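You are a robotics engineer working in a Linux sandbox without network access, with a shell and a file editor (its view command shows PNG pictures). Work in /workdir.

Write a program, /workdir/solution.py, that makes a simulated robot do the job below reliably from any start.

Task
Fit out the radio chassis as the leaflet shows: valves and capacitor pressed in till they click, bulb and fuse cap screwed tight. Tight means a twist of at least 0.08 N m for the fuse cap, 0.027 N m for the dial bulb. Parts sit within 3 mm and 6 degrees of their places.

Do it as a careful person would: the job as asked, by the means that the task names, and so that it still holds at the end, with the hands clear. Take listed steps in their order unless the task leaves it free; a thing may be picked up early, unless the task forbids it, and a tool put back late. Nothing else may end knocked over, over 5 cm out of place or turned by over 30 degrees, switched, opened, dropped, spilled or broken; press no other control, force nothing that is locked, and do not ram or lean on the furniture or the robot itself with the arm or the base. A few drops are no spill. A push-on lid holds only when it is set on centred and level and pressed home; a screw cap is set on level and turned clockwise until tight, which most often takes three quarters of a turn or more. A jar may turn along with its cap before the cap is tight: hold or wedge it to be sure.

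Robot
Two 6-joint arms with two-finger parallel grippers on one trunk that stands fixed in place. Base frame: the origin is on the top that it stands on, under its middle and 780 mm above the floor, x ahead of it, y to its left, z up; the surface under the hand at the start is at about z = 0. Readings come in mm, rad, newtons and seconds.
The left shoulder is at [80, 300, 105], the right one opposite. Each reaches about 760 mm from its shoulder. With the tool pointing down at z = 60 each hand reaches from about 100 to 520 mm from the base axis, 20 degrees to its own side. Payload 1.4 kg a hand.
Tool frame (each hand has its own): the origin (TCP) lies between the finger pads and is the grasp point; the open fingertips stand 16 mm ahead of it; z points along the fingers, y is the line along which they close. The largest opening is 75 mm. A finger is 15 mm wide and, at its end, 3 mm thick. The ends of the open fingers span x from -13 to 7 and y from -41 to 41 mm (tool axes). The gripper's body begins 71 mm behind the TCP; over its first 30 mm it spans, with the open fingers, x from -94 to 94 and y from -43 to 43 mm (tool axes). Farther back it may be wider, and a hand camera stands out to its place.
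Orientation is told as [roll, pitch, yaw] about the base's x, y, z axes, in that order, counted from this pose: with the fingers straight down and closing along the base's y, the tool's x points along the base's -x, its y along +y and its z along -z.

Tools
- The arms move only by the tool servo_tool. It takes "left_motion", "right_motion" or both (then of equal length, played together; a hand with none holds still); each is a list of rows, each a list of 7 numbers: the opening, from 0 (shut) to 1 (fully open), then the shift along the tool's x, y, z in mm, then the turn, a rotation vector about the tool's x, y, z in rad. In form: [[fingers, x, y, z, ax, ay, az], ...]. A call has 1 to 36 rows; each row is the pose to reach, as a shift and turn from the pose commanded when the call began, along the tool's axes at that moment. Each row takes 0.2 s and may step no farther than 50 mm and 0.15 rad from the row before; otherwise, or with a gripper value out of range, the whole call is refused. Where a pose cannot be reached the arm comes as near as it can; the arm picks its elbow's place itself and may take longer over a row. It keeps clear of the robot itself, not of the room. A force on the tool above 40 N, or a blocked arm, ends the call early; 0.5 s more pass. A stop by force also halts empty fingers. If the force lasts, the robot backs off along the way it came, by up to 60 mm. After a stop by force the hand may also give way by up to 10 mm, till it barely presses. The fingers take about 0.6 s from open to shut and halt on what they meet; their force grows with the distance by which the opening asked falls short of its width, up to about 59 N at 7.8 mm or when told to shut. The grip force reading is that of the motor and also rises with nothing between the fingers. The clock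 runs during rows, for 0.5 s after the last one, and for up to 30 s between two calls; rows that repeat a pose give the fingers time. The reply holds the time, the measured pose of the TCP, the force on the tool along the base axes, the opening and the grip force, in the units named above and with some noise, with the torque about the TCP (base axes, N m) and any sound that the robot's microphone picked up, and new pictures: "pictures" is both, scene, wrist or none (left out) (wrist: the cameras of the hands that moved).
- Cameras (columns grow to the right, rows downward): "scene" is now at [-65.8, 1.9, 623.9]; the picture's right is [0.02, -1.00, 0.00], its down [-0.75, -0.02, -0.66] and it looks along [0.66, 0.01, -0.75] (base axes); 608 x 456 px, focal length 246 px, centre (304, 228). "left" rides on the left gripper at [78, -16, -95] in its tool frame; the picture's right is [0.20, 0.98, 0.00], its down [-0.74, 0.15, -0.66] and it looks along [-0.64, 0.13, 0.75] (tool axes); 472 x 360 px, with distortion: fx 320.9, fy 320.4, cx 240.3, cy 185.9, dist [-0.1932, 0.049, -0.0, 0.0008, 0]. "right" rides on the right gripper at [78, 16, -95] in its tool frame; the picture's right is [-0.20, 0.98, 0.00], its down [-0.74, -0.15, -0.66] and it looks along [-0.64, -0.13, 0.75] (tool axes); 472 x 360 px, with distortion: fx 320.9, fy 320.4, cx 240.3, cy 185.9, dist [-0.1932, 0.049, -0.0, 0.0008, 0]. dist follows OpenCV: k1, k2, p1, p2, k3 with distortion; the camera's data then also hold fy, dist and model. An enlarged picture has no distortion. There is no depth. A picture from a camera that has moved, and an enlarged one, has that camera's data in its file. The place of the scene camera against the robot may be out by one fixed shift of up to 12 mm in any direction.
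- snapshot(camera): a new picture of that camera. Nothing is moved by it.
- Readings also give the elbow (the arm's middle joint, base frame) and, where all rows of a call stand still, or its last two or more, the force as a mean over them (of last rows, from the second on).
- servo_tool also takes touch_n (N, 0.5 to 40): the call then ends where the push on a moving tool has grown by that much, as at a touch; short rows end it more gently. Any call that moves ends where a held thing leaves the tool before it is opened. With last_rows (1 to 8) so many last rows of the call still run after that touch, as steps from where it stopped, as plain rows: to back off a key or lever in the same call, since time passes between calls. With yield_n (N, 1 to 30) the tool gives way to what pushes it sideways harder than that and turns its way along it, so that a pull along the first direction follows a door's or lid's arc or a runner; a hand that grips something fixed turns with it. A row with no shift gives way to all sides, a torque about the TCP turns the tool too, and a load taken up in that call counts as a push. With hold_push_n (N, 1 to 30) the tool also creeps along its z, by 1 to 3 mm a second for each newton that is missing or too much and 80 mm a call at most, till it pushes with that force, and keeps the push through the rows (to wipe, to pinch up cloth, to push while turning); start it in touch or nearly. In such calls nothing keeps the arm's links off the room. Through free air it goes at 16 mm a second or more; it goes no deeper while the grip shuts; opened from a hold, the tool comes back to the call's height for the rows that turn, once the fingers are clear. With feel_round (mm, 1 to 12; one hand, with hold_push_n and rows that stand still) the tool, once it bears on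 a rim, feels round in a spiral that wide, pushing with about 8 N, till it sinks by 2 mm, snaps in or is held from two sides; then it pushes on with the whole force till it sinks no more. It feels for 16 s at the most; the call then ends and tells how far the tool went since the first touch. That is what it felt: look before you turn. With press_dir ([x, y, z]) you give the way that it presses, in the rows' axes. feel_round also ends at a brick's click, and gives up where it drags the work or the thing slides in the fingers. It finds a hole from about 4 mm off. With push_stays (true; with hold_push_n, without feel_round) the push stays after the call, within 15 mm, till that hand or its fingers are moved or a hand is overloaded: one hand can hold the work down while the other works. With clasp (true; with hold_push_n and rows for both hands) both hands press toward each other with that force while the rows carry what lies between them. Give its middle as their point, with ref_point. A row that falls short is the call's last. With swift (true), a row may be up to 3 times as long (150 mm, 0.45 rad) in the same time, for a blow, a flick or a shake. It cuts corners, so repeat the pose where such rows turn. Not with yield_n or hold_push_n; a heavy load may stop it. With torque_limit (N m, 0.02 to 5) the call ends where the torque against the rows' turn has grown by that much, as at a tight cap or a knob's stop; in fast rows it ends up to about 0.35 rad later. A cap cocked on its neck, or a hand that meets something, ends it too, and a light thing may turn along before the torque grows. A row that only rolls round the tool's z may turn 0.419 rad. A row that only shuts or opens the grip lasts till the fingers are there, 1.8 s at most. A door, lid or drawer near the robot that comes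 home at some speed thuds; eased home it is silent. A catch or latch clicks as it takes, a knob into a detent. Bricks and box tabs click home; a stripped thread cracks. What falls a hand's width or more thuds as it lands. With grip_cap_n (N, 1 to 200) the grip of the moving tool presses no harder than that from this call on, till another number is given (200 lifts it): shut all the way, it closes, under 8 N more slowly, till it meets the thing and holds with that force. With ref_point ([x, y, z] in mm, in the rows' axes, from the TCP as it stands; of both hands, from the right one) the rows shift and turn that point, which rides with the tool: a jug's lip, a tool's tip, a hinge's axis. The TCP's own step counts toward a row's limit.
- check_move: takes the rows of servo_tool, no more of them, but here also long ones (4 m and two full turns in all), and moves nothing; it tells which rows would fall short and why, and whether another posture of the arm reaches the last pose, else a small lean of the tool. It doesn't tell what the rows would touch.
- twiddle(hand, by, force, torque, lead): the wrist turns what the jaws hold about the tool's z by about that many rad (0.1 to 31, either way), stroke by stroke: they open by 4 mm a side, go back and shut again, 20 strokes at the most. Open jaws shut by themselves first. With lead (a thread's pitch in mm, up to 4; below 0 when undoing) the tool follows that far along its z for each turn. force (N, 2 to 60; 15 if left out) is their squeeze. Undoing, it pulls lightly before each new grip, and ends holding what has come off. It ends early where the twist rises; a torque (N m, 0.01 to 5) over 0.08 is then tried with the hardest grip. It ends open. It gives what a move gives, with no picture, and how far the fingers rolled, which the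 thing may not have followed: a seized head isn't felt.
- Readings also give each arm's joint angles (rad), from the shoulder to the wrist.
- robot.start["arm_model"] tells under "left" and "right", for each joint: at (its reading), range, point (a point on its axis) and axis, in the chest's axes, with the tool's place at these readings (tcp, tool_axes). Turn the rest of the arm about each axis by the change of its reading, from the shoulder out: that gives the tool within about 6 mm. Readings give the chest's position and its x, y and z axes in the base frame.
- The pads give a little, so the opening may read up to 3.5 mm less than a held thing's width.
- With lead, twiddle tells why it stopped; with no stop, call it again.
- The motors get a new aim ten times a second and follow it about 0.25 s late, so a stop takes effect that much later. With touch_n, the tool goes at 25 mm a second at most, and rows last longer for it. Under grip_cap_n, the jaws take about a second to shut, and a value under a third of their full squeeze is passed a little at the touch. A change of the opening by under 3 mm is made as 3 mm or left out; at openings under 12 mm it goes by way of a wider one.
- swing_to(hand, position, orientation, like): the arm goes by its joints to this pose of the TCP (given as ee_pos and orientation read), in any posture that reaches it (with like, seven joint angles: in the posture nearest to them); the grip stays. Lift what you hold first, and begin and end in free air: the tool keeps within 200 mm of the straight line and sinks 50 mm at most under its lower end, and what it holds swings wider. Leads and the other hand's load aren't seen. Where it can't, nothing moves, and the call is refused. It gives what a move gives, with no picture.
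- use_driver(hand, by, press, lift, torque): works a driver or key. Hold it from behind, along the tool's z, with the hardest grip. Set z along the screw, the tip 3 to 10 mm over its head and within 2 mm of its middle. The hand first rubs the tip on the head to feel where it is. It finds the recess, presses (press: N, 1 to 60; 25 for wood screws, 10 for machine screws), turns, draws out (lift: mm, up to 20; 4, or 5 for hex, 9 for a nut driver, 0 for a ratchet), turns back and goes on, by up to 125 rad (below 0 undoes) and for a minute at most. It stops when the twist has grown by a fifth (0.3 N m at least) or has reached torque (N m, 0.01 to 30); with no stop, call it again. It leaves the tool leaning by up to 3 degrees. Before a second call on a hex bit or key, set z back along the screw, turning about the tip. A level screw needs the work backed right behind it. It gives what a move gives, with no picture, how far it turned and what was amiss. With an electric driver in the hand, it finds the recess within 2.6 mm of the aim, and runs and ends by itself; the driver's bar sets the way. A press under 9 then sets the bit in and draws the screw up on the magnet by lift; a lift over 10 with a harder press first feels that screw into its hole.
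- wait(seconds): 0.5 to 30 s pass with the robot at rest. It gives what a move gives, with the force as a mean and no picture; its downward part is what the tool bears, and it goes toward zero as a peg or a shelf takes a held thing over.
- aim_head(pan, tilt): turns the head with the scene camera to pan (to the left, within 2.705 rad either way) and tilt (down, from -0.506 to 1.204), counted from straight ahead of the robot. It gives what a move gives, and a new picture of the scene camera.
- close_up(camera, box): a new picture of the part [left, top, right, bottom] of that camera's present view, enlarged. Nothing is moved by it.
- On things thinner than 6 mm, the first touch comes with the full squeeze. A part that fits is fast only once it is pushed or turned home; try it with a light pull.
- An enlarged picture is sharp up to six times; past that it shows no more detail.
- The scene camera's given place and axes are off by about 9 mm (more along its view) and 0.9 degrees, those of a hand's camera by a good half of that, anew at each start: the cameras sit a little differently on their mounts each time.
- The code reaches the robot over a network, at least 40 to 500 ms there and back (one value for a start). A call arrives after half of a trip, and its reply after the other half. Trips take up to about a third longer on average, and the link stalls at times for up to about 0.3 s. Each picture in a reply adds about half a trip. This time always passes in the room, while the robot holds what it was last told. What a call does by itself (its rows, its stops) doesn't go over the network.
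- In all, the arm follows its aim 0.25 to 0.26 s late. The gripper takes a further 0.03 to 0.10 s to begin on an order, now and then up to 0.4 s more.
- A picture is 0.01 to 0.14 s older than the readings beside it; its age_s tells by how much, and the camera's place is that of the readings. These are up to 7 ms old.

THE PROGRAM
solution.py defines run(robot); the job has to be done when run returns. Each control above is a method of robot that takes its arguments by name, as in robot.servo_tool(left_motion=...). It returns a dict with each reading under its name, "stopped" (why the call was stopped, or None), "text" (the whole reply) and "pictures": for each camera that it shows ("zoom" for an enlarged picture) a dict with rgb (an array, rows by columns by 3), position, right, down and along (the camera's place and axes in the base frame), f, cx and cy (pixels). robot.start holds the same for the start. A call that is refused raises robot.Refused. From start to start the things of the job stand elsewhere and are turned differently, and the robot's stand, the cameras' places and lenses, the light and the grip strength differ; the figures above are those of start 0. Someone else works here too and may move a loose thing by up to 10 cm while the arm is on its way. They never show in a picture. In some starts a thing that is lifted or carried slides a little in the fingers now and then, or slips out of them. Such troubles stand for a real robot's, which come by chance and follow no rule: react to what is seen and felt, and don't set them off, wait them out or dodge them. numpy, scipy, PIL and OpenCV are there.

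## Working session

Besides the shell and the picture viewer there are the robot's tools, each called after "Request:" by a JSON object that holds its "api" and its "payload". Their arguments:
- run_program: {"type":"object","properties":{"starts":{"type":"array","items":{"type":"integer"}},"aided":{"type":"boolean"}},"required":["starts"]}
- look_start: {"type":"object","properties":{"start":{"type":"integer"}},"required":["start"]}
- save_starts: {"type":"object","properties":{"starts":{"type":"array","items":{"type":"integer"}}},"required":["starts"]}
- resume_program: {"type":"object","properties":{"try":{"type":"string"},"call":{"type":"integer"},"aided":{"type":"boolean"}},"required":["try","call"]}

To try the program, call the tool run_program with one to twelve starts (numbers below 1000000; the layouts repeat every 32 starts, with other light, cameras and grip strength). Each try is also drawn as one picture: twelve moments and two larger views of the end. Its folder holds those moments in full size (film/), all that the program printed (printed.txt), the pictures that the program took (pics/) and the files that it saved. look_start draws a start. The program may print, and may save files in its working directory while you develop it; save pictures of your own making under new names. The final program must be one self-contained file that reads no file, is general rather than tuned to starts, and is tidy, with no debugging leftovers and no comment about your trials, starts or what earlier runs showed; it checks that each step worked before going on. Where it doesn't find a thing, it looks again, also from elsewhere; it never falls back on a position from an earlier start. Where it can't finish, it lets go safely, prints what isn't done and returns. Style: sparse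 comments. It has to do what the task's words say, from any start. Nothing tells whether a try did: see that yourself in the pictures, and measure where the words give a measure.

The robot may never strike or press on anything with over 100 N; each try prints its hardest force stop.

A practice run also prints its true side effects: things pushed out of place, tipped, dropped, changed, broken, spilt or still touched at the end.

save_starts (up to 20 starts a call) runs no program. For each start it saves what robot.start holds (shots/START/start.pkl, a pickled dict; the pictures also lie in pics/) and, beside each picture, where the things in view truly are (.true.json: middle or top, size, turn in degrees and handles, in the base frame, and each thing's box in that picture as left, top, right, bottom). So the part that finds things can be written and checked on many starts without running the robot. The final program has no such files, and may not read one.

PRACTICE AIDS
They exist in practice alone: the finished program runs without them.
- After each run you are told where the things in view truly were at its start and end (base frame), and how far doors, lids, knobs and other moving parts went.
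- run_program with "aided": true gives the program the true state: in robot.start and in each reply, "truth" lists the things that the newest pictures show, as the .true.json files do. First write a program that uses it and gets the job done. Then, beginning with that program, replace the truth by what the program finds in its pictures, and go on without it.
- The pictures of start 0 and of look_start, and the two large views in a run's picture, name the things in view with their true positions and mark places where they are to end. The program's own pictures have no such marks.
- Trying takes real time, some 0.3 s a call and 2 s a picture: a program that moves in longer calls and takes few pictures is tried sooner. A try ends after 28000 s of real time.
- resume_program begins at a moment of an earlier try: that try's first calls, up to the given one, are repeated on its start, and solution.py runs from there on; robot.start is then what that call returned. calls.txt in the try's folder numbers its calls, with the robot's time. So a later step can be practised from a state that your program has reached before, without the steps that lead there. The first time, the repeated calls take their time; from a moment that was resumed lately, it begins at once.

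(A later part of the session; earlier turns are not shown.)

```bash
cd /workdir; cat src/arm.py src/model.py
```

```text
# ---------------------------------------------------------------- the arms

JOINTS = [0, 1, 3, 4, 5, 6]
LINKS = np.array([[20, 0, 0], [0, 0, 264.0], [-60, 0, 245.0], [0, 0, 74.05], [44.05, 0, 166.33]])
LINK_MASS = np.array([1.47, 0.98, 0.47, 0.4, 0.75])
# shift and turn of the foot, joint offsets, give per N m, shift and turn of the camera
CAL_SPREAD = np.r_[[12] * 3, 0.004, 0.004, 0.02, [0.02] * 3, [0.06] * 3, 1e-4, 0.001, 0.002, 0.004, 0.004, 1e-4, [7] * 3, [0.008] * 3]
CAL_USUAL = np.r_[np.zeros(12), 0, 0.0005, 0.0015, 0.003, 0.003, 0, np.zeros(6)]


def frames(q):
    """Shoulder, elbow, wrist pitch, wrist yaw and tool for joint angles q, from the arm's foot."""
    q = np.moveaxis(np.asarray(q, float), -1, 0)
    found = [about(2, q[0]) @ shift(LINKS[0])]
    for angle, link in zip(q[1:4], LINKS[1:4]):
        found.append(found[-1] @ about(1, angle) @ shift(link))
    return found + [found[-1] @ about(0, q[4]) @ about(2, q[5]) @ shift(LINKS[4])]


def angles_for(T):
    """Inverse of frames; beyond reach the elbow comes out straight."""
    wrist = apply(T, -LINKS[4])
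    yaw = np.arctan2(wrist[..., 1], wrist[..., 0])
    M = about(2, -yaw) @ T
    pitch = np.arctan2(M[..., 0, 2], M[..., 2, 2]) % (2 * np.pi)
    r = np.hypot(wrist[..., 0], wrist[..., 1]) - LINKS[0, 0] - LINKS[3, 2] * np.sin(pitch)
    z = wrist[..., 2] - LINKS[3, 2] * np.cos(pitch)
    upper, fore = np.linalg.norm(LINKS[1:3], axis=1)
    bend = np.arccos(np.clip((r * r + z * z - upper ** 2 - fore ** 2) / (2 * upper * fore), -1, 1))
    shoulder = np.arctan2(r, z) - np.arctan2(fore * np.sin(bend), upper + fore * np.cos(bend))
    elbow = bend - np.arctan2(LINKS[2, 0], LINKS[2, 2])
    return np.stack([yaw, shoulder, elbow, pitch - shoulder - elbow, -np.arcsin(np.clip(M[..., 1, 2], -1, 1)),
                     np.arctan2(M[..., 1, 0], M[..., 1, 1])], -1)


def gravity_load(q):
    F = frames(q)
    points = np.array([np.zeros(3)] + [f[:3, 3] for f in F[:4]] + [F[3][:3, 3]])
    axes = np.array([UP] + [F[0][:3, 1]] * 3 + [F[3][:3, 0], F[4][:3, 2]])
    centres = np.vstack([(points[1:4] + points[2:5]) / 2, apply(F[4], [[-44, 0, -131], [-44, 0, -90]])])
    lever = centres[None] - points[:, None]
    moment = axes[:, None, 1] * lever[..., 0] - axes[:, None, 0] * lever[..., 1]
    return (moment * np.triu(np.ones((6, 5)), -1)) @ LINK_MASS * 9.81e-3


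class Arm:
    """One arm, with the model that maps its readings to where the hand truly is."""

    def __init__(self, robot, hand):
        self.robot, self.hand = robot, hand
        self.side = side = 1 if hand == 'left' else -1
        start, model = robot.start, robot.start['arm_model'][hand]
        chest = pose(np.array(start['chest axes']).T, start['chest position'])
        self.root = chest @ shift([*model['point'][0][:2], model['point'][1][2]])
        ends = (np.array(model['range'])[JOINTS].T - [0, 0, 0, 0, np.pi / 2, 0]) * [-side, 1, 1, 1, -side, -side]
        self.lo = np.maximum(ends.min(0), [-1.9, -0.9, 0.45, -9, -1.35, -9])
        self.hi = np.minimum(ends.max(0), [1.9, 9, 2.8, 9, 1.35, 9])
        self.reply = start
        self.grip, self.clicked, self.fumbles = 1.0, False, 0
        self.barred, self.partner = [], []
        self.load = self.hold = None
        self.stand = self.nudge = np.eye(4)
        self.cal = CAL_USUAL.copy()
        self.sightings = []
        self.finger_sighting = None
        self.mount = inv(self.read) @ camera_pose(start['pictures'][hand])
        self.looks = 1

    def reading(self, name):
        return self.reply[self.hand + '_' + name]

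    @property
    def opening(self):
        return self.reading('opening')

    @property
    def read(self):
        return pose(Rot.from_euler('xyz', self.reading('orientation')).as_matrix() @ DOWN, self.reading('ee_pos'))

    @property
    def motors(self):
        return angles_for(inv(self.root) @ self.read)

    @property
    def foot(self):
        return self.nudge @ self.stand @ self.root @ shifted(self.cal[:6])

    @property
    def plinth(self):
        return Solid(self.foot @ shift([0, 0, -105]), [92, 65])

    @property
    def held(self):
        return self.T @ self.hold

    @property
    def laden(self):
        return self.opening > self.load.kind.radius

    @property
    def slipping(self):
        """Whether no more than the fingertips are still on the load."""
        return not 0 < grip_height(self.hold) < self.load.kind.length

    @property
    def inward(self):
        """Toward the arm's foot; a hand that presses down gives way in the other direction."""
        return unit((self.foot - self.T)[:3, 3] * [1, 1, 0])

    @property
    def rest(self):
        return self.stand @ pose(heading(self.side * 0.35, 0.75), [280, self.side * 380, 320])

    @property
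    def lens(self):
        return self.mount @ shifted(self.cal[18:])

    def slack(self, q):
        return self.cal[6:12] + self.cal[12:18] * gravity_load(q)

    @property
    def q(self):
        return self.motors + self.slack(self.motors)

    @property
    def T(self):
        return self.tool_at(self.q)

    def tool_at(self, q):
        return self.foot @ frames(q)[4]

    def joints_for(self, T):
        return angles_for(inv(self.foot) @ T)

    def room(self, q):
        """How far the joints are from their nearest stop."""
        motors = q - self.slack(np.array([0, 0.5, 1.3, 1.0, 0, 0]))
        room = np.minimum(motors - self.lo, self.hi - motors).min(-1)
        for barred in self.barred:
            room = np.where(np.abs(q - barred).max(-1) < 0.15, 0, room)
        return room

    def reading_for(self, q):
        return self.root @ frames(q - self.slack(q - self.slack(q)))[4]

    def calibrate(self):
        def misfit(cal):
            foot, lens = self.stand @ self.root @ shifted(cal[:6]), self.mount @ shifted(cal[18:])
            tools = frames(motors + cal[6:12] + cal[12:18] * loads)[4]
            errors = np.array(backs) @ foot @ tools @ lens
            errors = np.c_[errors[:, :3, 3], Rot.from_matrix(errors[:, :3, :3]).as_rotvec()]
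            found = [np.einsum('kij,kj->ki', weights, errors).ravel(), (cal - CAL_USUAL) / CAL_SPREAD]
            if self.finger_sighting:
                found.append(self.finger_sighting[1] @ twist_of(self.finger_sighting[0] @ lens))
            return np.concatenate(found)

        motors, loads, backs, weights = (np.array(column) for column in zip(*self.sightings))
        count = 6 * len(motors)
        for _ in range(3):
            r = misfit(self.cal)
            J = np.array([(misfit(self.cal + 1e-3 * s) - r) / 1e-3 for s in np.diag(CAL_SPREAD)]).T
            w = np.r_[np.repeat(1 / (1 + (r[:count].reshape(-1, 6) ** 2).sum(1) / 40), 6), np.ones(len(r) - count)]
            self.cal = self.cal - CAL_SPREAD * np.linalg.solve((J * w[:, None]).T @ J, J.T @ (w * r))

    def add_sighting(self, view, information):
        self.sightings.append((view.motors, gravity_load(view.motors), inv(view.T), whitener(information, 0.4, 0.0015)))
        self.calibrate()
        self.nudge = np.eye(4)

    def look(self, box=(0, 0, 472, 360)):
        view = View(self.robot.close_up(camera=self.hand, box=[float(b) for b in box])['pictures']['zoom'])
        self.looks += 1
        if self.looks < 8:
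            self.mount = between(self.mount, inv(self.read) @ view.given, 1 / self.looks)
        view.motors = angles_for(inv(self.root) @ view.given @ inv(self.mount))
        view.tool = self.tool_at(view.motors + self.slack(view.motors))
        view.T = view.tool @ self.lens
        view.covers = hand_covers(view.tool, self.opening)
        return view

    def look_at(self, points):
        return self.look(box_round(apply(inv(self.T @ self.lens), points), 300, (240, 186), (472, 360)))

    def send(self, rows, **options):
        rows = [[float(v) for v in row] for row in rows]
        self.reply = self.robot.servo_tool(**{self.hand + '_motion': rows}, **options)
        heard = ' '.join(line for line in self.reply['text'].splitlines() if line.startswith('heard'))
        self.clicked |= 'snap' in heard
        if 'pop' in heard:
            raise Loosened(self.T[:3, 3])
        return self.reply

    def follow(self, path, step=40.0, turn=0.13, **options):
        """Runs through the joint angles in turn, by straight lines between them."""
        dense = [self.q]
        for q in path:
            dense += list(np.linspace(dense[-1], q, int(np.abs(q - dense[-1]).max() / 0.02) + 2)[1:])
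        poses = frames(dense)[4]
        gaps = inv(poses[:-1]) @ poses[1:]
        effort = np.maximum(np.linalg.norm(gaps[:, :3, 3], axis=1) / step, Rot.from_matrix(gaps[:, :3, :3]).magnitude() / turn)
        way = np.r_[0, np.cumsum(effort + 1e-6)]
        marks = np.linspace(0, way[-1], int(way[-1] * 1.1) + 2)[1:]
        if len(marks) > 2:
            marks = np.r_[marks[:-1], marks[-1] - 0.3 * marks[0], marks[-1]]
        goals = [self.reading_for(np.array([np.interp(m, way, column) for column in np.array(dense).T])) for m in marks]
        for chunk in np.array_split(np.arange(len(goals)), (len(goals) + 17) // 18):
            rows = [twist_of(inv(self.read) @ goals[k]) for k in chunk]
            self.send([[self.grip, *row] for row in [0.4 * rows[0]] * (len(rows) > 2) + rows], **options)
            if self.reply['stopped']:
                raise Trouble('the %s arm was stopped: %s' % (self.hand, self.reply['stopped']))
            if 'out of reach' in self.reply['text']:
                self.barred.append(dense[-1])
                raise Trouble('the %s arm does not get there' % self.hand)
            short = twist_of(inv(goals[chunk[-1]]) @ self.read)
            if np.linalg.norm(short[:3]) > 15 or np.linalg.norm(short[3:]) > 0.1:
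                self.send([[self.grip, *row] for row in np.linspace(0, short, 8)[1:]])
                raise Trouble('the %s arm has met something' % self.hand)

    def glide(self, *goals, step=15.0, **options):
        """Takes the tool along straight lines."""
        poses = [self.T]
        for T in goals:
            poses += [between(poses[-1], T, share) for share in np.linspace(0, 1, 7)[1:]]
        self.follow(self.joints_for(np.array(poses[1:])), step, 0.1, **options)

    def trace(self, base, poses, **options):
        """One row for each pose, as a move from the base pose: the load that the arm bears now stays on."""
        q = self.joints_for(np.array([base] + list(poses)))
        back = inv(self.reading_for(q[0]))
        return self.send([[self.grip, *twist_of(back @ self.reading_for(angles))] for angles in q[1:]], **options)

    def open_to(self, opening, rows=2, **options):
        self.grip = float(np.clip(opening / FULL, 0, 1))
        return self.send([[self.grip, 0, 0, 0, 0, 0, 0]] * rows, **options)

    def push(self, force, rows, **options):
        return self.send([[self.grip, 0, 0, 0, 0, 0, 0]] * rows, hold_push_n=force, press_dir=self.row_axis(-UP), **options)

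    def stir(self, centre, width, force, rows):
        """Presses down and spirals out and back in, round a centre that is given from where the tool stands."""
        T, steps = self.T, np.arange(rows)
        radii, angles = np.interp(steps, [0, 0.45 * rows, rows - 1], [0.8, width, 0]), self.looks + steps * np.pi / 4
        ring = np.c_[radii * np.cos(angles), radii * np.sin(angles), 0 * angles] + np.multiply(centre, [1, 1, 0])
        self.trace(T, shift(ring) @ T, hold_push_n=force, press_dir=self.row_axis(-UP))

    def sway(self, foot, gap):
        """Sinks through the gap and a little farther while the load's foot swings round, to slip a tube over a rim."""
        T, steps = self.T, np.arange(32)
        radii, angles = np.interp(steps, [0, 3, 26, 31], [1, 3, 5.5, 0]), self.looks + steps * np.pi / 4
        ring = np.c_[radii * np.cos(angles), radii * np.sin(angles), 0 * angles]
        turns = rot(0.011 * np.cross(ring, UP) + np.outer(0.015 * radii * np.sin(steps * np.pi / 3), UP))
        depths = np.linspace(0, gap[2] + 4, 32)
        ways = ring - gap * [1, 1, 0] - np.outer(depths, UP) + np.outer(0.4 * np.maximum(depths - gap[2], 0), self.inward)
        self.trace(T, [pose(R, foot + way) @ shift(-foot) @ T for R, way in zip(turns, ways)])

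    def wriggle(self, point, force):
        """Presses down while twisting to and fro, and rocking a little, about the point."""
        steps = np.arange(1, 25) * np.pi / 4
        rock = 0.03 * np.sin(steps / 6)
        turns = rot(np.c_[rock * np.cos(0.7 * steps), rock * np.sin(0.7 * steps), 0.18 * np.sin(steps)])
        T = self.T
        self.trace(T, [pose(R, point) @ shift(-point) @ T for R in turns], hold_push_n=force, press_dir=self.row_axis(-UP))

    def row_axis(self, direction):
        """A true direction, in the axes that the rows are told in."""
        ahead = self.reading_for(self.joints_for(shift(8 * unit(direction)) @ self.T))
        return [float(v) for v in unit((inv(self.read) @ ahead)[:3, 3])]

    def gaps(self, q, opening, solids, held=None, enough=12.0, floors=()):
        """At each of the joint angles, how near the hand, its load and the forearm come to anything."""
        F = [self.foot @ f for f in frames(q)]
        groups = [(apply(F[4], balls[:, :3]), balls[:, 3]) for balls in hand_balls(opening, self.side)]
        shoulder, elbow, pitch = (f[:, None, :3, 3] for f in F[:3])
        palm, upper = groups[2][0] - shoulder, unit(elbow - shoulder)
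        along = np.clip((palm * upper).sum(-1, keepdims=True), -100, LINKS[1, 2])
        own = (np.linalg.norm(palm - along * upper, axis=-1) - groups[2][1]).min(1) - 55
        own = np.minimum(own, clearance(groups, [self.plinth] + self.partner, enough))
        groups.append((np.concatenate([elbow + s * (pitch - elbow) for s in (0, 0.25, 0.5, 0.75, 1)], 1), np.full(5, 48)))
        groups.append((apply(F[3], WRIST_BALLS[:, :3]), WRIST_BALLS[:, 3]))
        if held:
            balls = held[0].balls()
            groups.append((apply(F[4] @ held[1], balls[:, :3]), balls[:, 3]))
        gap = np.where(own > 0, clearance(groups, solids, enough), own)
        if floors:
            low = np.minimum((clearance(groups[:1], floors, 2) + 1) * enough / 3, clearance(groups[1:], floors, enough))
            gap = np.minimum(gap, low)
        return gap

    def solids(self):
        F = [self.foot @ f for f in frames(self.q)]
        points = [f[:3, 3] for f in F[:4]]
        return [rod_solid(a - 30 * unit(b - a), b + 30 * unit(b - a), 55) for a, b in zip(points, points[1:])] + [
            box_solid([-100, -70, -200], [110, 70, 25], F[4]), box_solid([-100, -40, -50], [0, 40, 40], F[3])]


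# ---------------------------------------------------------------- the kit, in the chassis frame (mm)

PLATE = 56.8
BOARD = 9.0
# x, y, outer radius, inner radius, height
TUBES = {
    'bulb': (-7.55, -146.0, 7.45, 5.0, 9.6),
    'fuse': (45.7, -135.95, 10.0, 6.4, 19.7),
    'large valve': (40.65, 43.25, 20.3, 16.75, 8.5),
    'capacitor': (40.65, -18.2, 18.85, 15.15, 8.5),
    'red valve': (40.65, -77.6, 17.35, 13.65, 8.5),
    'left': (-39.8, 125.8, 14.8, 11.25, 8.5),
    'middle': (-39.8, 13.05, 14.8, 11.25, 8.5),
    'right': (-39.8, -99.7, 14.8, 11.25, 8.5),
}
FRAMES = {'silver coil': (-39.8, 69.4, 15.5, 13.4, 8.45), 'copper coil': (-39.8, -43.3, 15.5, 13.4, 8.45)}
SOCKETS = {**TUBES, **FRAMES}
BODY = ([-80, -162, BOARD], [80, 162, PLATE])
CORE = ([23.2, 88.85, PLATE], [58.4, 153.7, PLATE + 51.5])
WINDING = ([11, 100, PLATE + 6], [71, 143, PLATE + 46])
KNOBS = [([-94, y - 12, 25], [-80, y + 12, 52]) for y in (-135, 135)]
CHASSIS = [Block(corners(*box)) for box in [BODY, CORE, WINDING] + KNOBS]
BOARD_BOX = ([-115, -375, 0], [115, 375, BOARD])
HOLDERS = [(-75, -215, 12.5, 8), (-75, -277, 12, 8)]
LEAFLET, LEAFLET_POSE = ([0, -212, 0], [60, 212, 330]), shift([117, 0, 0]) @ about(1, 0.63)
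FURNITURE = [(block, np.eye(4)) for block in CHASSIS] + [(Block(corners(*LEAFLET)), LEAFLET_POSE)]
BULK = [box_solid(*box) for box in [BODY, CORE, WINDING] + KNOBS] + [box_solid(*LEAFLET, LEAFLET_POSE)]
FIXTURES = BULK + [Solid(shift([x, y, BOARD]), [r, h]) for x, y, r, h in HOLDERS]
FIXTURES += [Solid(shift([x, y, PLATE]), [r] * (1 + (name in FRAMES)) + [h]) for name, (x, y, r, _, h) in SOCKETS.items()]
COLLARS = [(Block(np.vstack([circle(r, z, 4)[0] for z in (0, h)])), shift([x, y, PLATE])) for x, y, r, _, h in TUBES.values()]
COLLARS += [(Block(corners([-r, -r, 0], [r, r, h])), shift([x, y, PLATE])) for x, y, r, _, h in FRAMES.values()]
COLLARS += [(Block(np.vstack([circle(r, z, 4)[0] for z in (0, h)])), shift([x, y, BOARD])) for x, y, r, h in HOLDERS]
PLATE_SPOTS = [(-55, -138), (-38, -138), (-60, -14), (-60, 41), (-60, -72), (-60, 98), (0, -110)]
FLOORS = [box_solid(*BOARD_BOX), box_solid([-900, -900, -80], [900, 900, 0])]


def chassis_edges(eye, step):
    lines = []
    for x, y, outer, inner, h in TUBES.values():
        lines += [circle(r, PLATE + h, step, (x, y))[:2] for r in (outer, inner)]
        P, tangent, out = circle(outer, PLATE, step, (x, y))
        near = out @ (eye - [x, y, 0]) > outer
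        lines.append((P[near], tangent[near]))
        P, tangent, _ = circle(inner, PLATE, step, (x, y))
        mouth = P + (eye - P) * h / max(eye[2] - PLATE, 1)
        clear = np.hypot(mouth[:, 0] - x, mouth[:, 1] - y) < inner - 0.5
        lines.append((P[clear], tangent[clear]))
    for x, y, outer, inner, h in FRAMES.values():
        lines += box_edges([x - outer, y - outer, PLATE], [x + outer, y + outer, PLATE + h], eye, step)
        rim = corners([x - inner, y - inner, PLATE + h], [x + inner, y + inner, PLATE + h])[[0, 2, 6, 4, 0]]
        lines += [segment(a, b, step) for a, b in zip(rim, rim[1:])]
    rim = corners([-79.2, -162, PLATE], [79.2, 162, PLATE])[[0, 2, 6, 4, 0]]
    lines += [segment(a, b, 2 * step) for a, b in zip(rim, rim[1:])]
    lines += [circle(2.2, PLATE + 1.1, step, (-73.2, y))[:2] for y in np.linspace(-154, 154, 6)]
    lines += box_edges(*CORE, eye, 1.5 * step)
    P, tangent = joined(lines)
    seen = ~(CHASSIS[1].hides(P, eye, -1) | CHASSIS[2].hides(P, eye, 1))
    return P[seen], tangent[seen]


def landmarks(eye, step):
    P, tangent = joined(box_edges(*BOARD_BOX, eye, 3 * step) + [circle(r, BOARD + h, step, (x, y))[:2] for x, y, r, h in HOLDERS])
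    seen = ~hidden(P, eye, FURNITURE)
    return joined([(P[seen], tangent[seen]), chassis_edges(eye, step)])


# ranges of brightness, warmth and redness against the board
COLOURS = {
    'dark': [(-9, -0.45), (-0.45, 0.1), (-0.1, 0.2)],
    'grey': [(-0.9, 0.35), (-0.5, -0.14), (-0.08, 0.15)],
    'metal': [(-0.4, 9), (-0.55, -0.14), (-0.1, 0.15)],
    'amber': [(-0.8, 9), (0.1, 1.2), (-0.9, -0.22)],
    'red': [(-9, 9), (0, 1.5), (0.4, 2)],
    'blue': [(-9, 9), (-1.5, -0.5), (-0.05, 0.4)],
    'copper': [(-9, 9), (0.52, 2), (-0.35, 0.35)],
}


class Kind:
    """A kind of part: its outline as (height, radius), the circles that show on it, where to grip it, and its colours upward.

    Where both ends have the same shape, spot is the height and radius of the dark spot that one of them has.
    Glass and mirrors show a fainter outline: usual is how well the part matches a picture."""

    def __init__(self, name, outline, marks, grips, zones, core=None, spot=None, square=False, rise=35, squeeze=200, usual=0.77):
        self.name, self.outline, self.marks, self.grips, self.square = name, outline, marks, grips, square
        self.borders, self.colours = zones[1::2], np.array([list(COLOURS).index(colour) for colour in zones[::2]])
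        self.length, self.radius = outline[-1][0], max(r for _, r in outline)
        self.spot, self.rise, self.squeeze, self.usual = spot, rise, squeeze, usual
        self.core = []
        if core:
            low, high, disc, stem, dome = core
            self.core = [(low, 0), (low, disc), (low + 0.6, disc), (low + 0.6, stem),
                         (high - 0.6, stem), (high - 0.6, disc), (high, disc), (high, 0)]
            self.opaque = np.array(self.core + outline[2:4] + [(z, stem) for z in np.linspace(low, high, 8)] + [dome]).T
        r = self.radius
        self.box = ([-r, -r, 0], [r, r, self.length])
        rings = [circle(r, z, r / 2)[0] for z, r in outline if r > 0]
        self.block = Block(corners(*self.box) if square else np.vstack(rings))
        self.middle = shift([0, 0, self.length / 2])

    def width(self, height):
        return 2 * np.interp(height + np.arange(-8, 9), *np.array(self.outline).T).max()

    def contour(self, eye, step):
        if self.square:
            dot = [circle(*self.spot[::-1], step)[:2]] if eye[2] > self.length + 10 else []
            return joined(box_edges(*self.box, eye, step, 1.0, step >= 2) + dot)
        lines = lathe_edges(self.outline, self.marks, eye, step)
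        if not self.core:
            return joined(lines)
        P, tangent = joined(lines + lathe_edges(self.core, [self.core[2][0], self.core[5][0]], eye, step))
        z, r = self.opaque
        share = (z - P[:, 2:]) / (eye[2] - P[:, 2:] + 1e-9)
        passing = np.hypot(*(P[:, k:k + 1] + share * (eye[k] - P[:, k:k + 1]) for k in (0, 1)))
        seen = ~((share > 0) & (share < 1) & (passing < r - 0.3)).any(1)
        return P[seen], tangent[seen]

    def frame(self, T, border):
        return apply(T, corners(np.subtract(self.box[0], border), np.add(self.box[1], border)))

    def solid(self, T):
        return Solid(T @ self.middle, [self.radius] * (1 + self.square) + [self.length / 2])

    def balls(self):
        radius = self.radius * (1.3 if self.square else 1.05)
        heights = np.linspace(0.7 * radius, self.length - 0.7 * radius, 5)
        return np.c_[heights[:, None] * UP, np.full(5, radius)]


SMALL = Kind('small valve', [(0, 0), (0, 9.8), (1.4, 10.7), (20, 10.7), (20.1, 10.55), (53, 10.5), (59.1, 8), (62, 2.3), (62, 0)],
             [20], [42, 34], ['dark', 20, 'grey'], core=(23.4, 45.6, 8.1, 5.4, (53.5, 9.6)), usual=0.66)
LARGE = Kind('large valve', [(0, 0), (0, 15.6), (1.2, 16.4), (19.6, 16.4), (19.7, 14.5), (23.9, 15.15), (54.7, 19.5),
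                             (74.1, 14.05), (83.8, 13.5), (91, 4.05), (91, 0)], [19.6], [54], ['dark', 20, 'grey'],
             core=(23.1, 74.3, 12.4, 8.1, (80, 12.9)), usual=0.66)
RED = Kind('red valve', [(0, 0), (0, 13.15), (19.6, 13.15), (25.1, 13.45), (47.1, 15.8), (67.4, 11.55), (79, 4), (79, 0)],
           [0, 19.6, 79], [47], ['dark', 20, 'red'])
CAPACITOR = Kind('capacitor', [(0, 0), (0, 13.85), (1.7, 14.85), (49.6, 15), (55.9, 15.05), (66.6, 14.6), (68, 12.2), (68, 0)],
                 [49.6, 55.9, 68], [48, 38], ['blue', 50, 'metal', 56, 'blue'])
BULB = Kind('bulb', [(0, 0), (0, 3.7), (1.4, 4.7), (11.8, 4.9), (16.9, 7.8), (28.5, 7.7), (31.7, 5.7), (34, 3.8), (34, 0)],
            [11.8], [24], ['amber'], squeeze=25)
FUSE = Kind('fuse', [(0, 0), (0, 6.35), (6.6, 6.45), (29, 6.45), (36, 6.35), (36, 0)], [0, 6.6, 29, 36], [30], ['metal'])
CAP = Kind('fuse cap', [(0, 0), (0, 10.4), (0, 13.35), (30, 13.35), (30, 0)], [0, 30], [20], ['dark'], spot=(0, 10.4))
CAN = Kind('screening can', [(0, 0), (0, 16.75), (12.3, 16.85), (54.4, 16.85), (67.7, 16.7), (70, 15.05), (70, 4.85), (70, 0)],
           [0, 12.3, 54.4, 67.7, 70], [48, 38], ['dark', 0, 'metal'], rise=72, usual=0.68)
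COPPER, SILVER = (Kind(name, [(0, 0), (0, 13), (56, 13), (56, 0)], [], [44, 36], [colour], spot=(56.5, 3.9), square=True)
                  for name, colour in [('copper coil', 'copper'), ('silver coil', 'metal')])
KINDS = [BULB, FUSE, CAP, LARGE, CAPACITOR, RED, SMALL, CAN, COPPER, SILVER]
KIT = KINDS + [SMALL, CAN] * 2

# ---------------------------------------------------------------- the hand, in the tool frame

FULL = 75.0
TIP = 16.8
FINGER_OUTLINE = np.array([[-39, 1.4, -23.5], [-5, -0.2, 14.9], [6.5, 0.3, 17], [7.65, 2.6, 16.5], [8, 7.4, -11], [8.1, 23.8, -50.5]])
FINGER = [Block([[-5, 0, 15], [6.5, 0, 17], [7.6, 2.6, 16.5], [-5, 2.6, 15], [8, 0.5, -11], [8, 7.4, -11],
                 [-28, 1, -11], [-28, 6, -11]]),
          Block([[8, 0.5, -11], [8, 7.4, -11], [-28, 1, -11], [-28, 6, -11], [9, 2, -60], [9, 25, -60], [8.1, 24, -50],
                 [-80, 2, -60], [-80, 25, -60]])]
PALM = Block(corners([-94, -45, -101], [12, 45, -60]))


def finger_edges(opening):
    def contour(eye, step):
        sides = [(FINGER_OUTLINE + [0, opening / 2, 0]) * [1, s, 1] for s in (1, -1)]
        return joined([segment(a, b, step) for side in sides for a, b in zip(side, side[1:])])
    return contour


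def finger_balls():
    balls = []
    for z in (TIP - 0.5, 12, 7, 1, -5, -11, -19, -28, -38, -48, -58):
        back = max(-5.5 - 1.2 * (TIP - z), -86)
        thick = np.interp(-z, [-TIP, 11, 50], [2.6, 7.4, 24])
        margin = np.interp(-z, [-TIP, 0, 50], [0.5, 1.0, 4.0])
        for x in np.linspace(back, 7.6, 3 + int((7.6 - back) / (9 if z > -12 else 22))):
            balls += [[x, 0.5 + margin, z, margin], [x, thick, z, margin]]
    return np.array(balls)


FINGER_BALLS = finger_balls()
PALM_BALLS = np.array([[x, y, -80, 18] for x in (-80, -42, -4) for y in (-34, 0, 34)] + [[-44, 0, z, 40] for z in (-115, -150)])
CAMERA_BALLS = np.array([[15, -8, -125, 16], [48, -13, -119, 16], [86, -18, -107, 25]])
# the wrist and its motor, in the frame of the wrist's yaw joint
WRIST_BALLS = np.array([[0, 0, 0, 44]] + [[x, y, z, 26] for x in (-73, -45) for y in (-12, 12) for z in (-26, 10)])


def hand_balls(opening, side):
    """Groups of balls (x, y, z, radius) that cover the hand."""
    fingers = np.vstack([(FINGER_BALLS + [0, opening / 2, 0, 0]) * [1, s, 1, 1] for s in (1, -1)])
    ends = fingers[:, 2] > -20
    return [fingers[ends], fingers[~ends], np.vstack([PALM_BALLS, CAMERA_BALLS * [1, side, 1, 1]])]


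def hand_covers(T, opening):
    return [(block, T @ np.diag([1, s, 1, 1]) @ shift([0, opening / 2, 0])) for block in FINGER for s in (1, -1)] + [(PALM, T)]
```

```bash
cd /workdir; for s in 218 219 221; do echo == $s; ls runs/033_start$s | head; cat runs/033_start$s/printed.txt | cut -c1-200 | head -30; wc -l runs/033_start$s/calls.txt; done; sed -n 185,225p runs/033_start221/calls.txt | cut -c1-260
```

```text
== 218
calls.txt
film
film.png
pics
printed.txt
solution.py
Setback with the fuse: the fuse is not where it was
Setback with the fuse: no fuse was found
Setback with the fuse: no fuse was found
Setback with the fuse: no fuse was found
Setback with the fuse: no fuse was found
Setback with the fuse: no fuse was found
Setback with the fuse: no fuse was found
Setback with the fuse: no fuse was found
Giving up: the fuse does not get home
Not done: fuse into the socket "fuse"
Not done: fuse cap into the socket "fuse"
Not done: large valve into the socket "large valve"
Not done: capacitor into the socket "capacitor"
Not done: red valve into the socket "red valve"
Not done: small valve into the socket "left"
Not done: small valve into the socket "middle"
Not done: small valve into the socket "right"
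Not done: screening can into the socket "left"
Not done: screening can into the socket "middle"
Not done: screening can into the socket "right"
Not done: copper coil into the socket "copper coil"
Not done: silver coil into the socket "silver coil"
1147 runs/033_start218/calls.txt
== 219
calls.txt
film
film.png
pics
printed.txt
solution.py
Setback with the small valve: the left arm does not get there
Setback with the small valve: the left arm does not get there
Setback with the small valve: the left arm does not get there
Setback with the small valve: the small valve cannot be got at
Setback with the small valve: the small valve cannot be got at
Setback with the small valve: the small valve cannot be got at
Setback with the small valve: the small valve cannot be got at
Setback with the small valve: the small valve cannot be got at
Setback with the small valve: the small valve cannot be got at
Setback with the small valve: the small valve cannot be got at
Setback with the small valve: the small valve cannot be got at
Giving up: the small valve does not get home
Not done: small valve into the socket "right"
Not done: screening can into the socket "left"
Not done: screening can into the socket "middle"
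Not done: screening can into the socket "right"
Not done: copper coil into the socket "copper coil"
Not done: silver coil into the socket "silver coil"
1078 runs/033_start219/calls.txt
== 221
calls.txt
film
film.png
pics
printed.txt
solution.py
Setback with the fuse: the fingers missed the fuse
Setback with the fuse: no fuse was found
Setback with the fuse: no fuse was found
Setback with the fuse: no fuse was found
Setback with the fuse: no fuse was found
Setback with the fuse: no fuse was found
Setback with the fuse: no fuse was found
Setback with the fuse: no fuse was found
Giving up: the fuse does not get home
Not done: fuse into the socket "fuse"
Not done: fuse cap into the socket "fuse"
Not done: large valve into the socket "large valve"
Not done: capacitor into the socket "capacitor"
Not done: red valve into the socket "red valve"
Not done: small valve into the socket "left"
Not done: small valve into the socket "middle"
Not done: small valve into the socket "right"
Not done: screening can into the socket "left"
Not done: screening can into the socket "middle"
Not done: screening can into the socket "right"
Not done: copper coil into the socket "copper coil"
Not done: silver coil into the socket "silver coil"
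1157 runs/033_start221/calls.txt
185 390.5 s servo_tool
186 392.4 s servo_tool
187 393.2 s servo_tool
188 394.8 s servo_tool
189 396.5 s servo_tool
190 397.5 s servo_tool
191 398.5 s servo_tool
192 399.7 s servo_tool
193 401.9 s servo_tool
194 402.0 s close_up
195 402.2 s close_up
196 406.7 s servo_tool
197 406.9 s close_up
198 407.0 s close_up
199 407.7 s close_up
200 410.5 s servo_tool
201 410.6 s close_up
202 412.6 s servo_tool
203 414.2 s servo_tool
204 415.2 s servo_tool
205 416.9 s servo_tool
206 417.0 s close_up
207 418.2 s servo_tool
208 420.0 s servo_tool
209 421.6 s servo_tool
210 423.0 s servo_tool
211 425.2 s servo_tool
212 426.4 s servo_tool
213 426.5 s close_up
214 428.6 s servo_tool
215 430.2 s servo_tool
216 431.2 s servo_tool
217 432.6 s servo_tool
218 434.9 s servo_tool
219 437.3 s servo_tool
220 437.4 s close_up
221 437.6 s close_up
222 441.5 s servo_tool
223 441.6 s close_up
224 444.7 s servo_tool
225 444.8 s close_up
```

```bash
cd /workdir; ls runs/033_start221/pics | grep png | sed -n 60,110p | tr '\n' ' '; echo; ls runs/033_start218/pics | grep png | sed -n 60,110p | tr '\n' ' '; echo; sed -n 190,225p runs/033_start218/calls.txt | tr '\n' ';'; cat mont.py
```

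```text
103_zoom.png 1040_zoom.png 1041_zoom.png 1042_zoom.png 1044_zoom.png 1046_zoom.png 1048_zoom.png 1050_zoom.png 1053_zoom.png 1055_zoom.png 1057_zoom.png 1059_zoom.png 1064_zoom.png 1067_zoom.png 1069_zoom.png 1071_zoom.png 1073_zoom.png 1075_zoom.png 1077_zoom.png 1079_zoom.png 1083_zoom.png 1085_zoom.png 1088_zoom.png 1089_zoom.png 1090_zoom.png 1091_zoom.png 1093_zoom.png 1095_zoom.png 1097_zoom.png 1099_zoom.png 109_zoom.png 1101_zoom.png 1103_zoom.png 1105_zoom.png 1108_zoom.png 1112_zoom.png 1115_zoom.png 1117_zoom.png 1119_zoom.png 111_zoom.png 1121_zoom.png 1123_zoom.png 1125_zoom.png 1127_zoom.png 1130_zoom.png 1131_zoom.png 1132_zoom.png 1134_zoom.png 1136_zoom.png 1138_zoom.png 1140_zoom.png 
1037_zoom.png 1039_zoom.png 1042_zoom.png 1044_zoom.png 1046_zoom.png 1048_zoom.png 104_zoom.png 1050_zoom.png 1055_zoom.png 1059_zoom.png 1061_zoom.png 1063_zoom.png 1065_zoom.png 1067_zoom.png 1069_zoom.png 106_zoom.png 1071_zoom.png 1073_zoom.png 1075_zoom.png 1078_zoom.png 1079_zoom.png 1080_zoom.png 1081_zoom.png 1083_zoom.png 1085_zoom.png 1087_zoom.png 1089_zoom.png 1091_zoom.png 1093_zoom.png 1095_zoom.png 1098_zoom.png 1102_zoom.png 1105_zoom.png 1107_zoom.png 1109_zoom.png 1111_zoom.png 1113_zoom.png 1115_zoom.png 1117_zoom.png 1120_zoom.png 1121_zoom.png 1122_zoom.png 1124_zoom.png 1126_zoom.png 1128_zoom.png 112_zoom.png 1130_zoom.png 1132_zoom.png 1134_zoom.png 1136_zoom.png 1138_zoom.png 
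190 398.7 s close_up;191 403.4 s servo_tool;192 403.5 s close_up;193 403.8 s close_up;194 404.5 s close_up;195 407.4 s servo_tool;196 407.6 s close_up;197 409.7 s servo_tool;198 411.4 s servo_tool;199 412.4 s servo_tool;200 414.1 s servo_tool;201 414.3 s close_up;202 415.6 s servo_tool;203 417.5 s servo_tool;204 419.1 s servo_tool;205 421.0 s servo_tool;206 423.3 s servo_tool;207 424.4 s servo_tool;208 424.6 s close_up;209 427.4 s servo_tool;210 427.5 s close_up;211 427.8 s close_up;212 431.5 s servo_tool;213 431.7 s close_up;214 435.1 s servo_tool;215 435.3 s close_up;216 437.9 s servo_tool;217 438.1 s close_up;218 441.3 s servo_tool;219 441.5 s close_up;220 444.4 s servo_tool;221 444.5 s close_up;222 446.6 s servo_tool;223 446.8 s close_up;224 449.6 s servo_tool;225 449.8 s close_up;import sys
from PIL import Image, ImageDraw
def mont(files,out,cols=2,scale=1.0,label=True):
    ims=[Image.open(f).convert('RGB') if isinstance(f,str) else Image.fromarray(f) for f in files]
    ims=[i.resize((int(i.width*scale),int(i.height*scale)),Image.LANCZOS) for i in ims]
    w=max(i.width for i in ims);h=max(i.height for i in ims)
    rows=(len(ims)+cols-1)//cols
    M=Image.new('RGB',(w*cols,h*rows))
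    for k,i in enumerate(ims):
        M.paste(i,((k%cols)*w,(k//cols)*h))
        if label and isinstance(files[k],str): ImageDraw.Draw(M).text(((k%cols)*w+3,(k//cols)*h+3),files[k][-32:],fill=(0,255,0))
    M.save(out)
if __name__=='__main__':
    mont(sys.argv[4:],sys.argv[1],int(sys.argv[2]),float(sys.argv[3]))
```

```bash
cd /workdir; P=runs/033_start221/pics; ls $P | grep png | grep -E '^(19[0-9]|2[0-3][0-9])_' | tr '\n' ' '; ./py mont.py tmp/m221.png 3 1 $P/199_zoom.png $P/201_zoom.png $P/206_zoom.png $P/213_zoom.png $P/220_zoom.png $P/221_zoom.png;  P=runs/033_start218/pics;  ./py mont.py tmp/m218.png 3 1 $P/194_zoom.png $P/196_zoom.png $P/201_zoom.png $P/208_zoom.png $P/210_zoom.png $P/211_zoom.png
```

```text
230_zoom.png 231_zoom.png 233_zoom.png 234_zoom.png 235_zoom.png 238_zoom.png Traceback (most recent call last):
  File "/workdir/mont.py", line 14, in <module>
    mont(sys.argv[4:],sys.argv[1],int(sys.argv[2]),float(sys.argv[3]))
    ~~~~^^^^^^^^^^^^^^^^^^^^^^^^^^^^^^^^^^^^^^^^^^^^^^^^^^^^^^^^^^^^^^
  File "/workdir/mont.py", line 4, in mont
    ims=[Image.open(f).convert('RGB') if isinstance(f,str) else Image.fromarray(f) for f in files]
         ~~~~~~~~~~^^^
    fp = builtins.open(filename, "rb")
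FileNotFoundError: [Errno 2] No such file or directory: 'runs/033_start221/pics/199_zoom.png'
Traceback (most recent call last):
  File "/workdir/mont.py", line 14, in <module>
    mont(sys.argv[4:],sys.argv[1],int(sys.argv[2]),float(sys.argv[3]))
    ~~~~^^^^^^^^^^^^^^^^^^^^^^^^^^^^^^^^^^^^^^^^^^^^^^^^^^^^^^^^^^^^^^
  File "/workdir/mont.py", line 4, in mont
    ims=[Image.open(f).convert('RGB') if isinstance(f,str) else Image.fromarray(f) for f in files]
         ~~~~~~~~~~^^^
FileNotFoundError: [Errno 2] No such file or directory: 'runs/033_start218/pics/194_zoom.png'
```

```bash
cd /workdir; P=runs/033_start221/pics; ls $P | grep png | sed 's/_.*//' | sort -n | tr '\n' ' ' | cut -c1-900; echo; cat $P/230_zoom.json | cut -c1-600; echo; grep -c close_up runs/033_start221/calls.txt; ls $P | grep -c png; head -12 runs/033_start221/calls.txt
```

```text
000 000 000 004 005 006 007 010 012 015 017 020 022 023 027 030 032 035 037 040 042 045 046 048 049 052 054 057 059 062 064 066 069 076 080 083 085 087 090 092 095 099 101 103 109 111 121 126 128 129 130 133 134 139 141 143 144 149 150 152 153 230 231 233 234 235 238 243 250 258 259 261 263 265 267 269 272 274 276 280 284 286 288 290 292 294 296 299 301 302 304 306 308 310 312 314 316 318 323 326 328 330 332 334 336 339 343 345 348 350 351 353 355 357 359 361 363 365 367 373 376 378 380 382 384 386 388 393 395 398 400 401 402 404 406 408 410 412 414 416 418 422 426 428 430 432 434 436 438 441 443 444 446 448 450 452 454 456 458 460 464 467 470 472 474 476 478 480 484 486 489 491 492 494 496 498 500 502 504 506 508 513 516 518 521 523 525 527 529 533 535 538 540 541 542 544 546 548 550 552 554 556 558 562 565 567 569 571 573 576 578 581 582 583 585 587 589 591 593 595 598 600 604 607 609 

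{"position": [340.6, -295.9, 224.1], "right": [-0.889, 0.4579, -0.0134], "down": [0.3158, 0.6337, 0.7063], "along": [0.3318, 0.6236, -0.7079], "f": 264.6, "cx": 241.7, "cy": 184.9, "age_s": 0.024}

499
503
1 2.8 s servo_tool
2 5.4 s servo_tool
3 6.6 s aim_head
4 6.8 s close_up
5 9.9 s close_up
6 10.1 s close_up
7 13.5 s servo_tool
8 13.6 s close_up
9 16.5 s servo_tool
10 16.6 s close_up
11 18.9 s servo_tool
12 19.1 s close_up
```

```bash
cd /workdir; P=runs/033_start221/pics; ./py mont.py tmp/m221.png 3 1 $P/235_zoom.png $P/238_zoom.png $P/243_zoom.png $P/250_zoom.png $P/258_zoom.png $P/259_zoom.png;  P=runs/033_start218/pics; ls $P | grep png | sed 's/_.*//' | sort -n | tr '\n' ' ' | cut -c200-420
```

```text
 132 133 136 137 142 144 148 149 151 152 224 225 228 229 230 232 237 244 247 248 250 252 254 256 258 260 262 265 269 272 275 277 279 281 283 285 288 290 291 293 295 297 299 301 303 305 307 313 316 318 320 322 324 327 329 
```

View /workdir/tmp/m221.png

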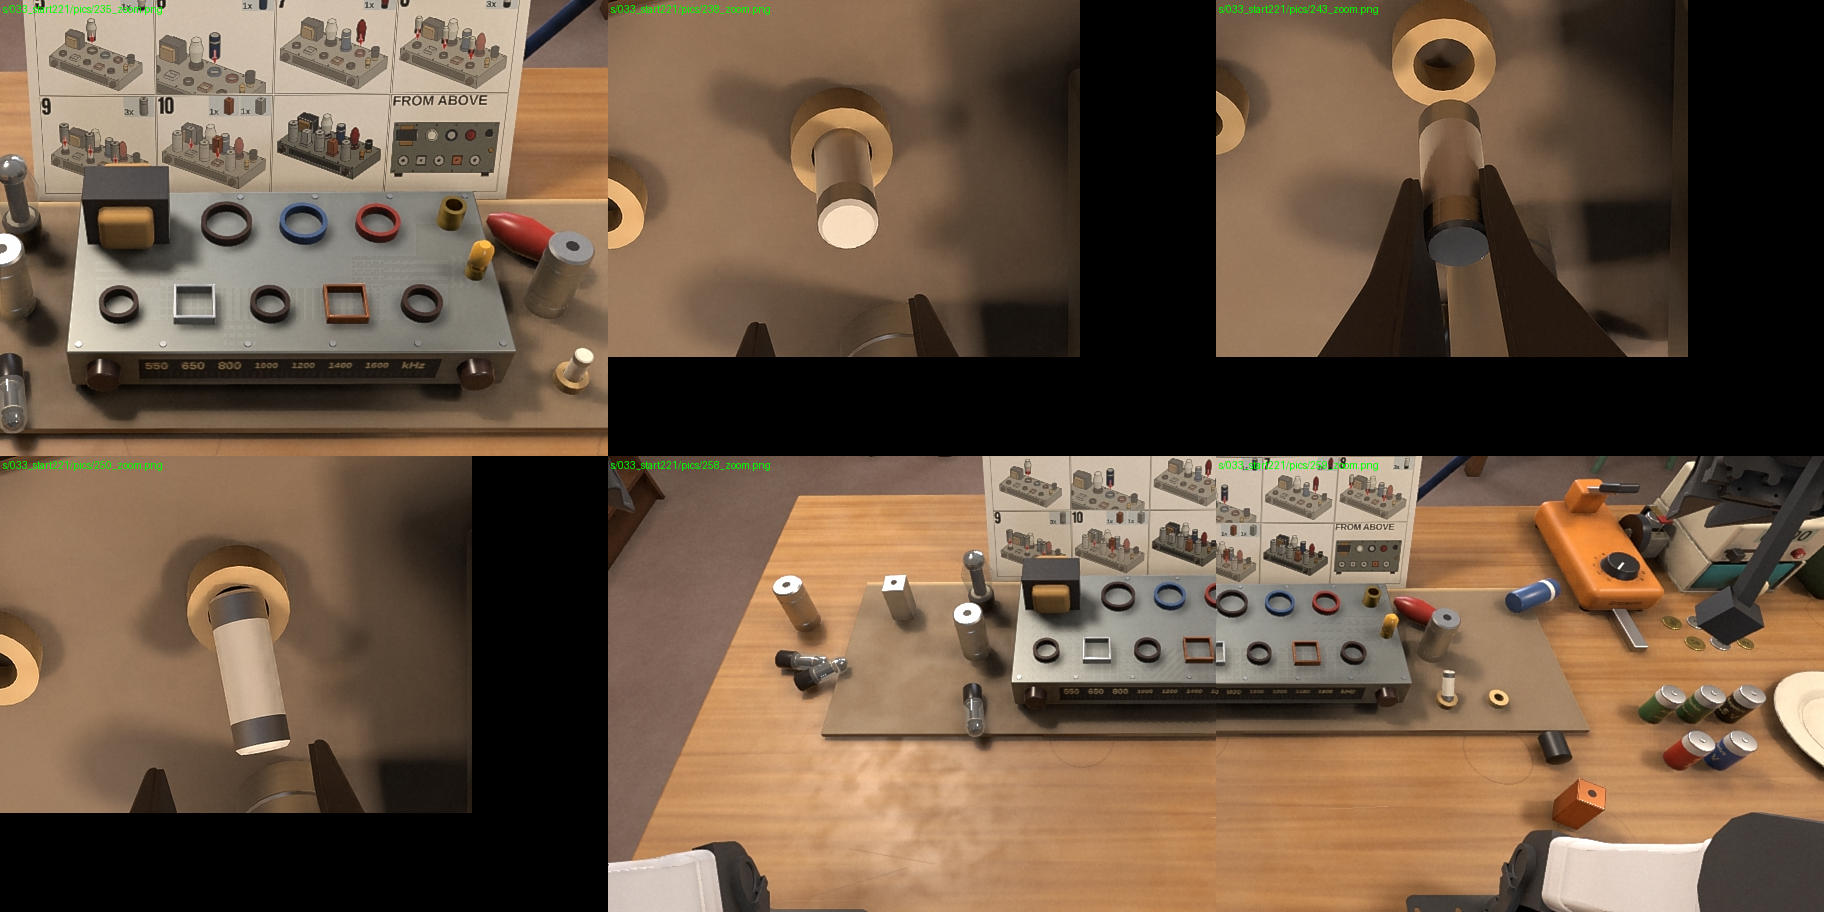

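```bash
cd /workdir; P=runs/033_start218/pics;  ./py mont.py tmp/m218.png 3 1 $P/230_zoom.png $P/232_zoom.png $P/237_zoom.png $P/244_zoom.png $P/247_zoom.png $P/248_zoom.png
```

```text
(no output)
```

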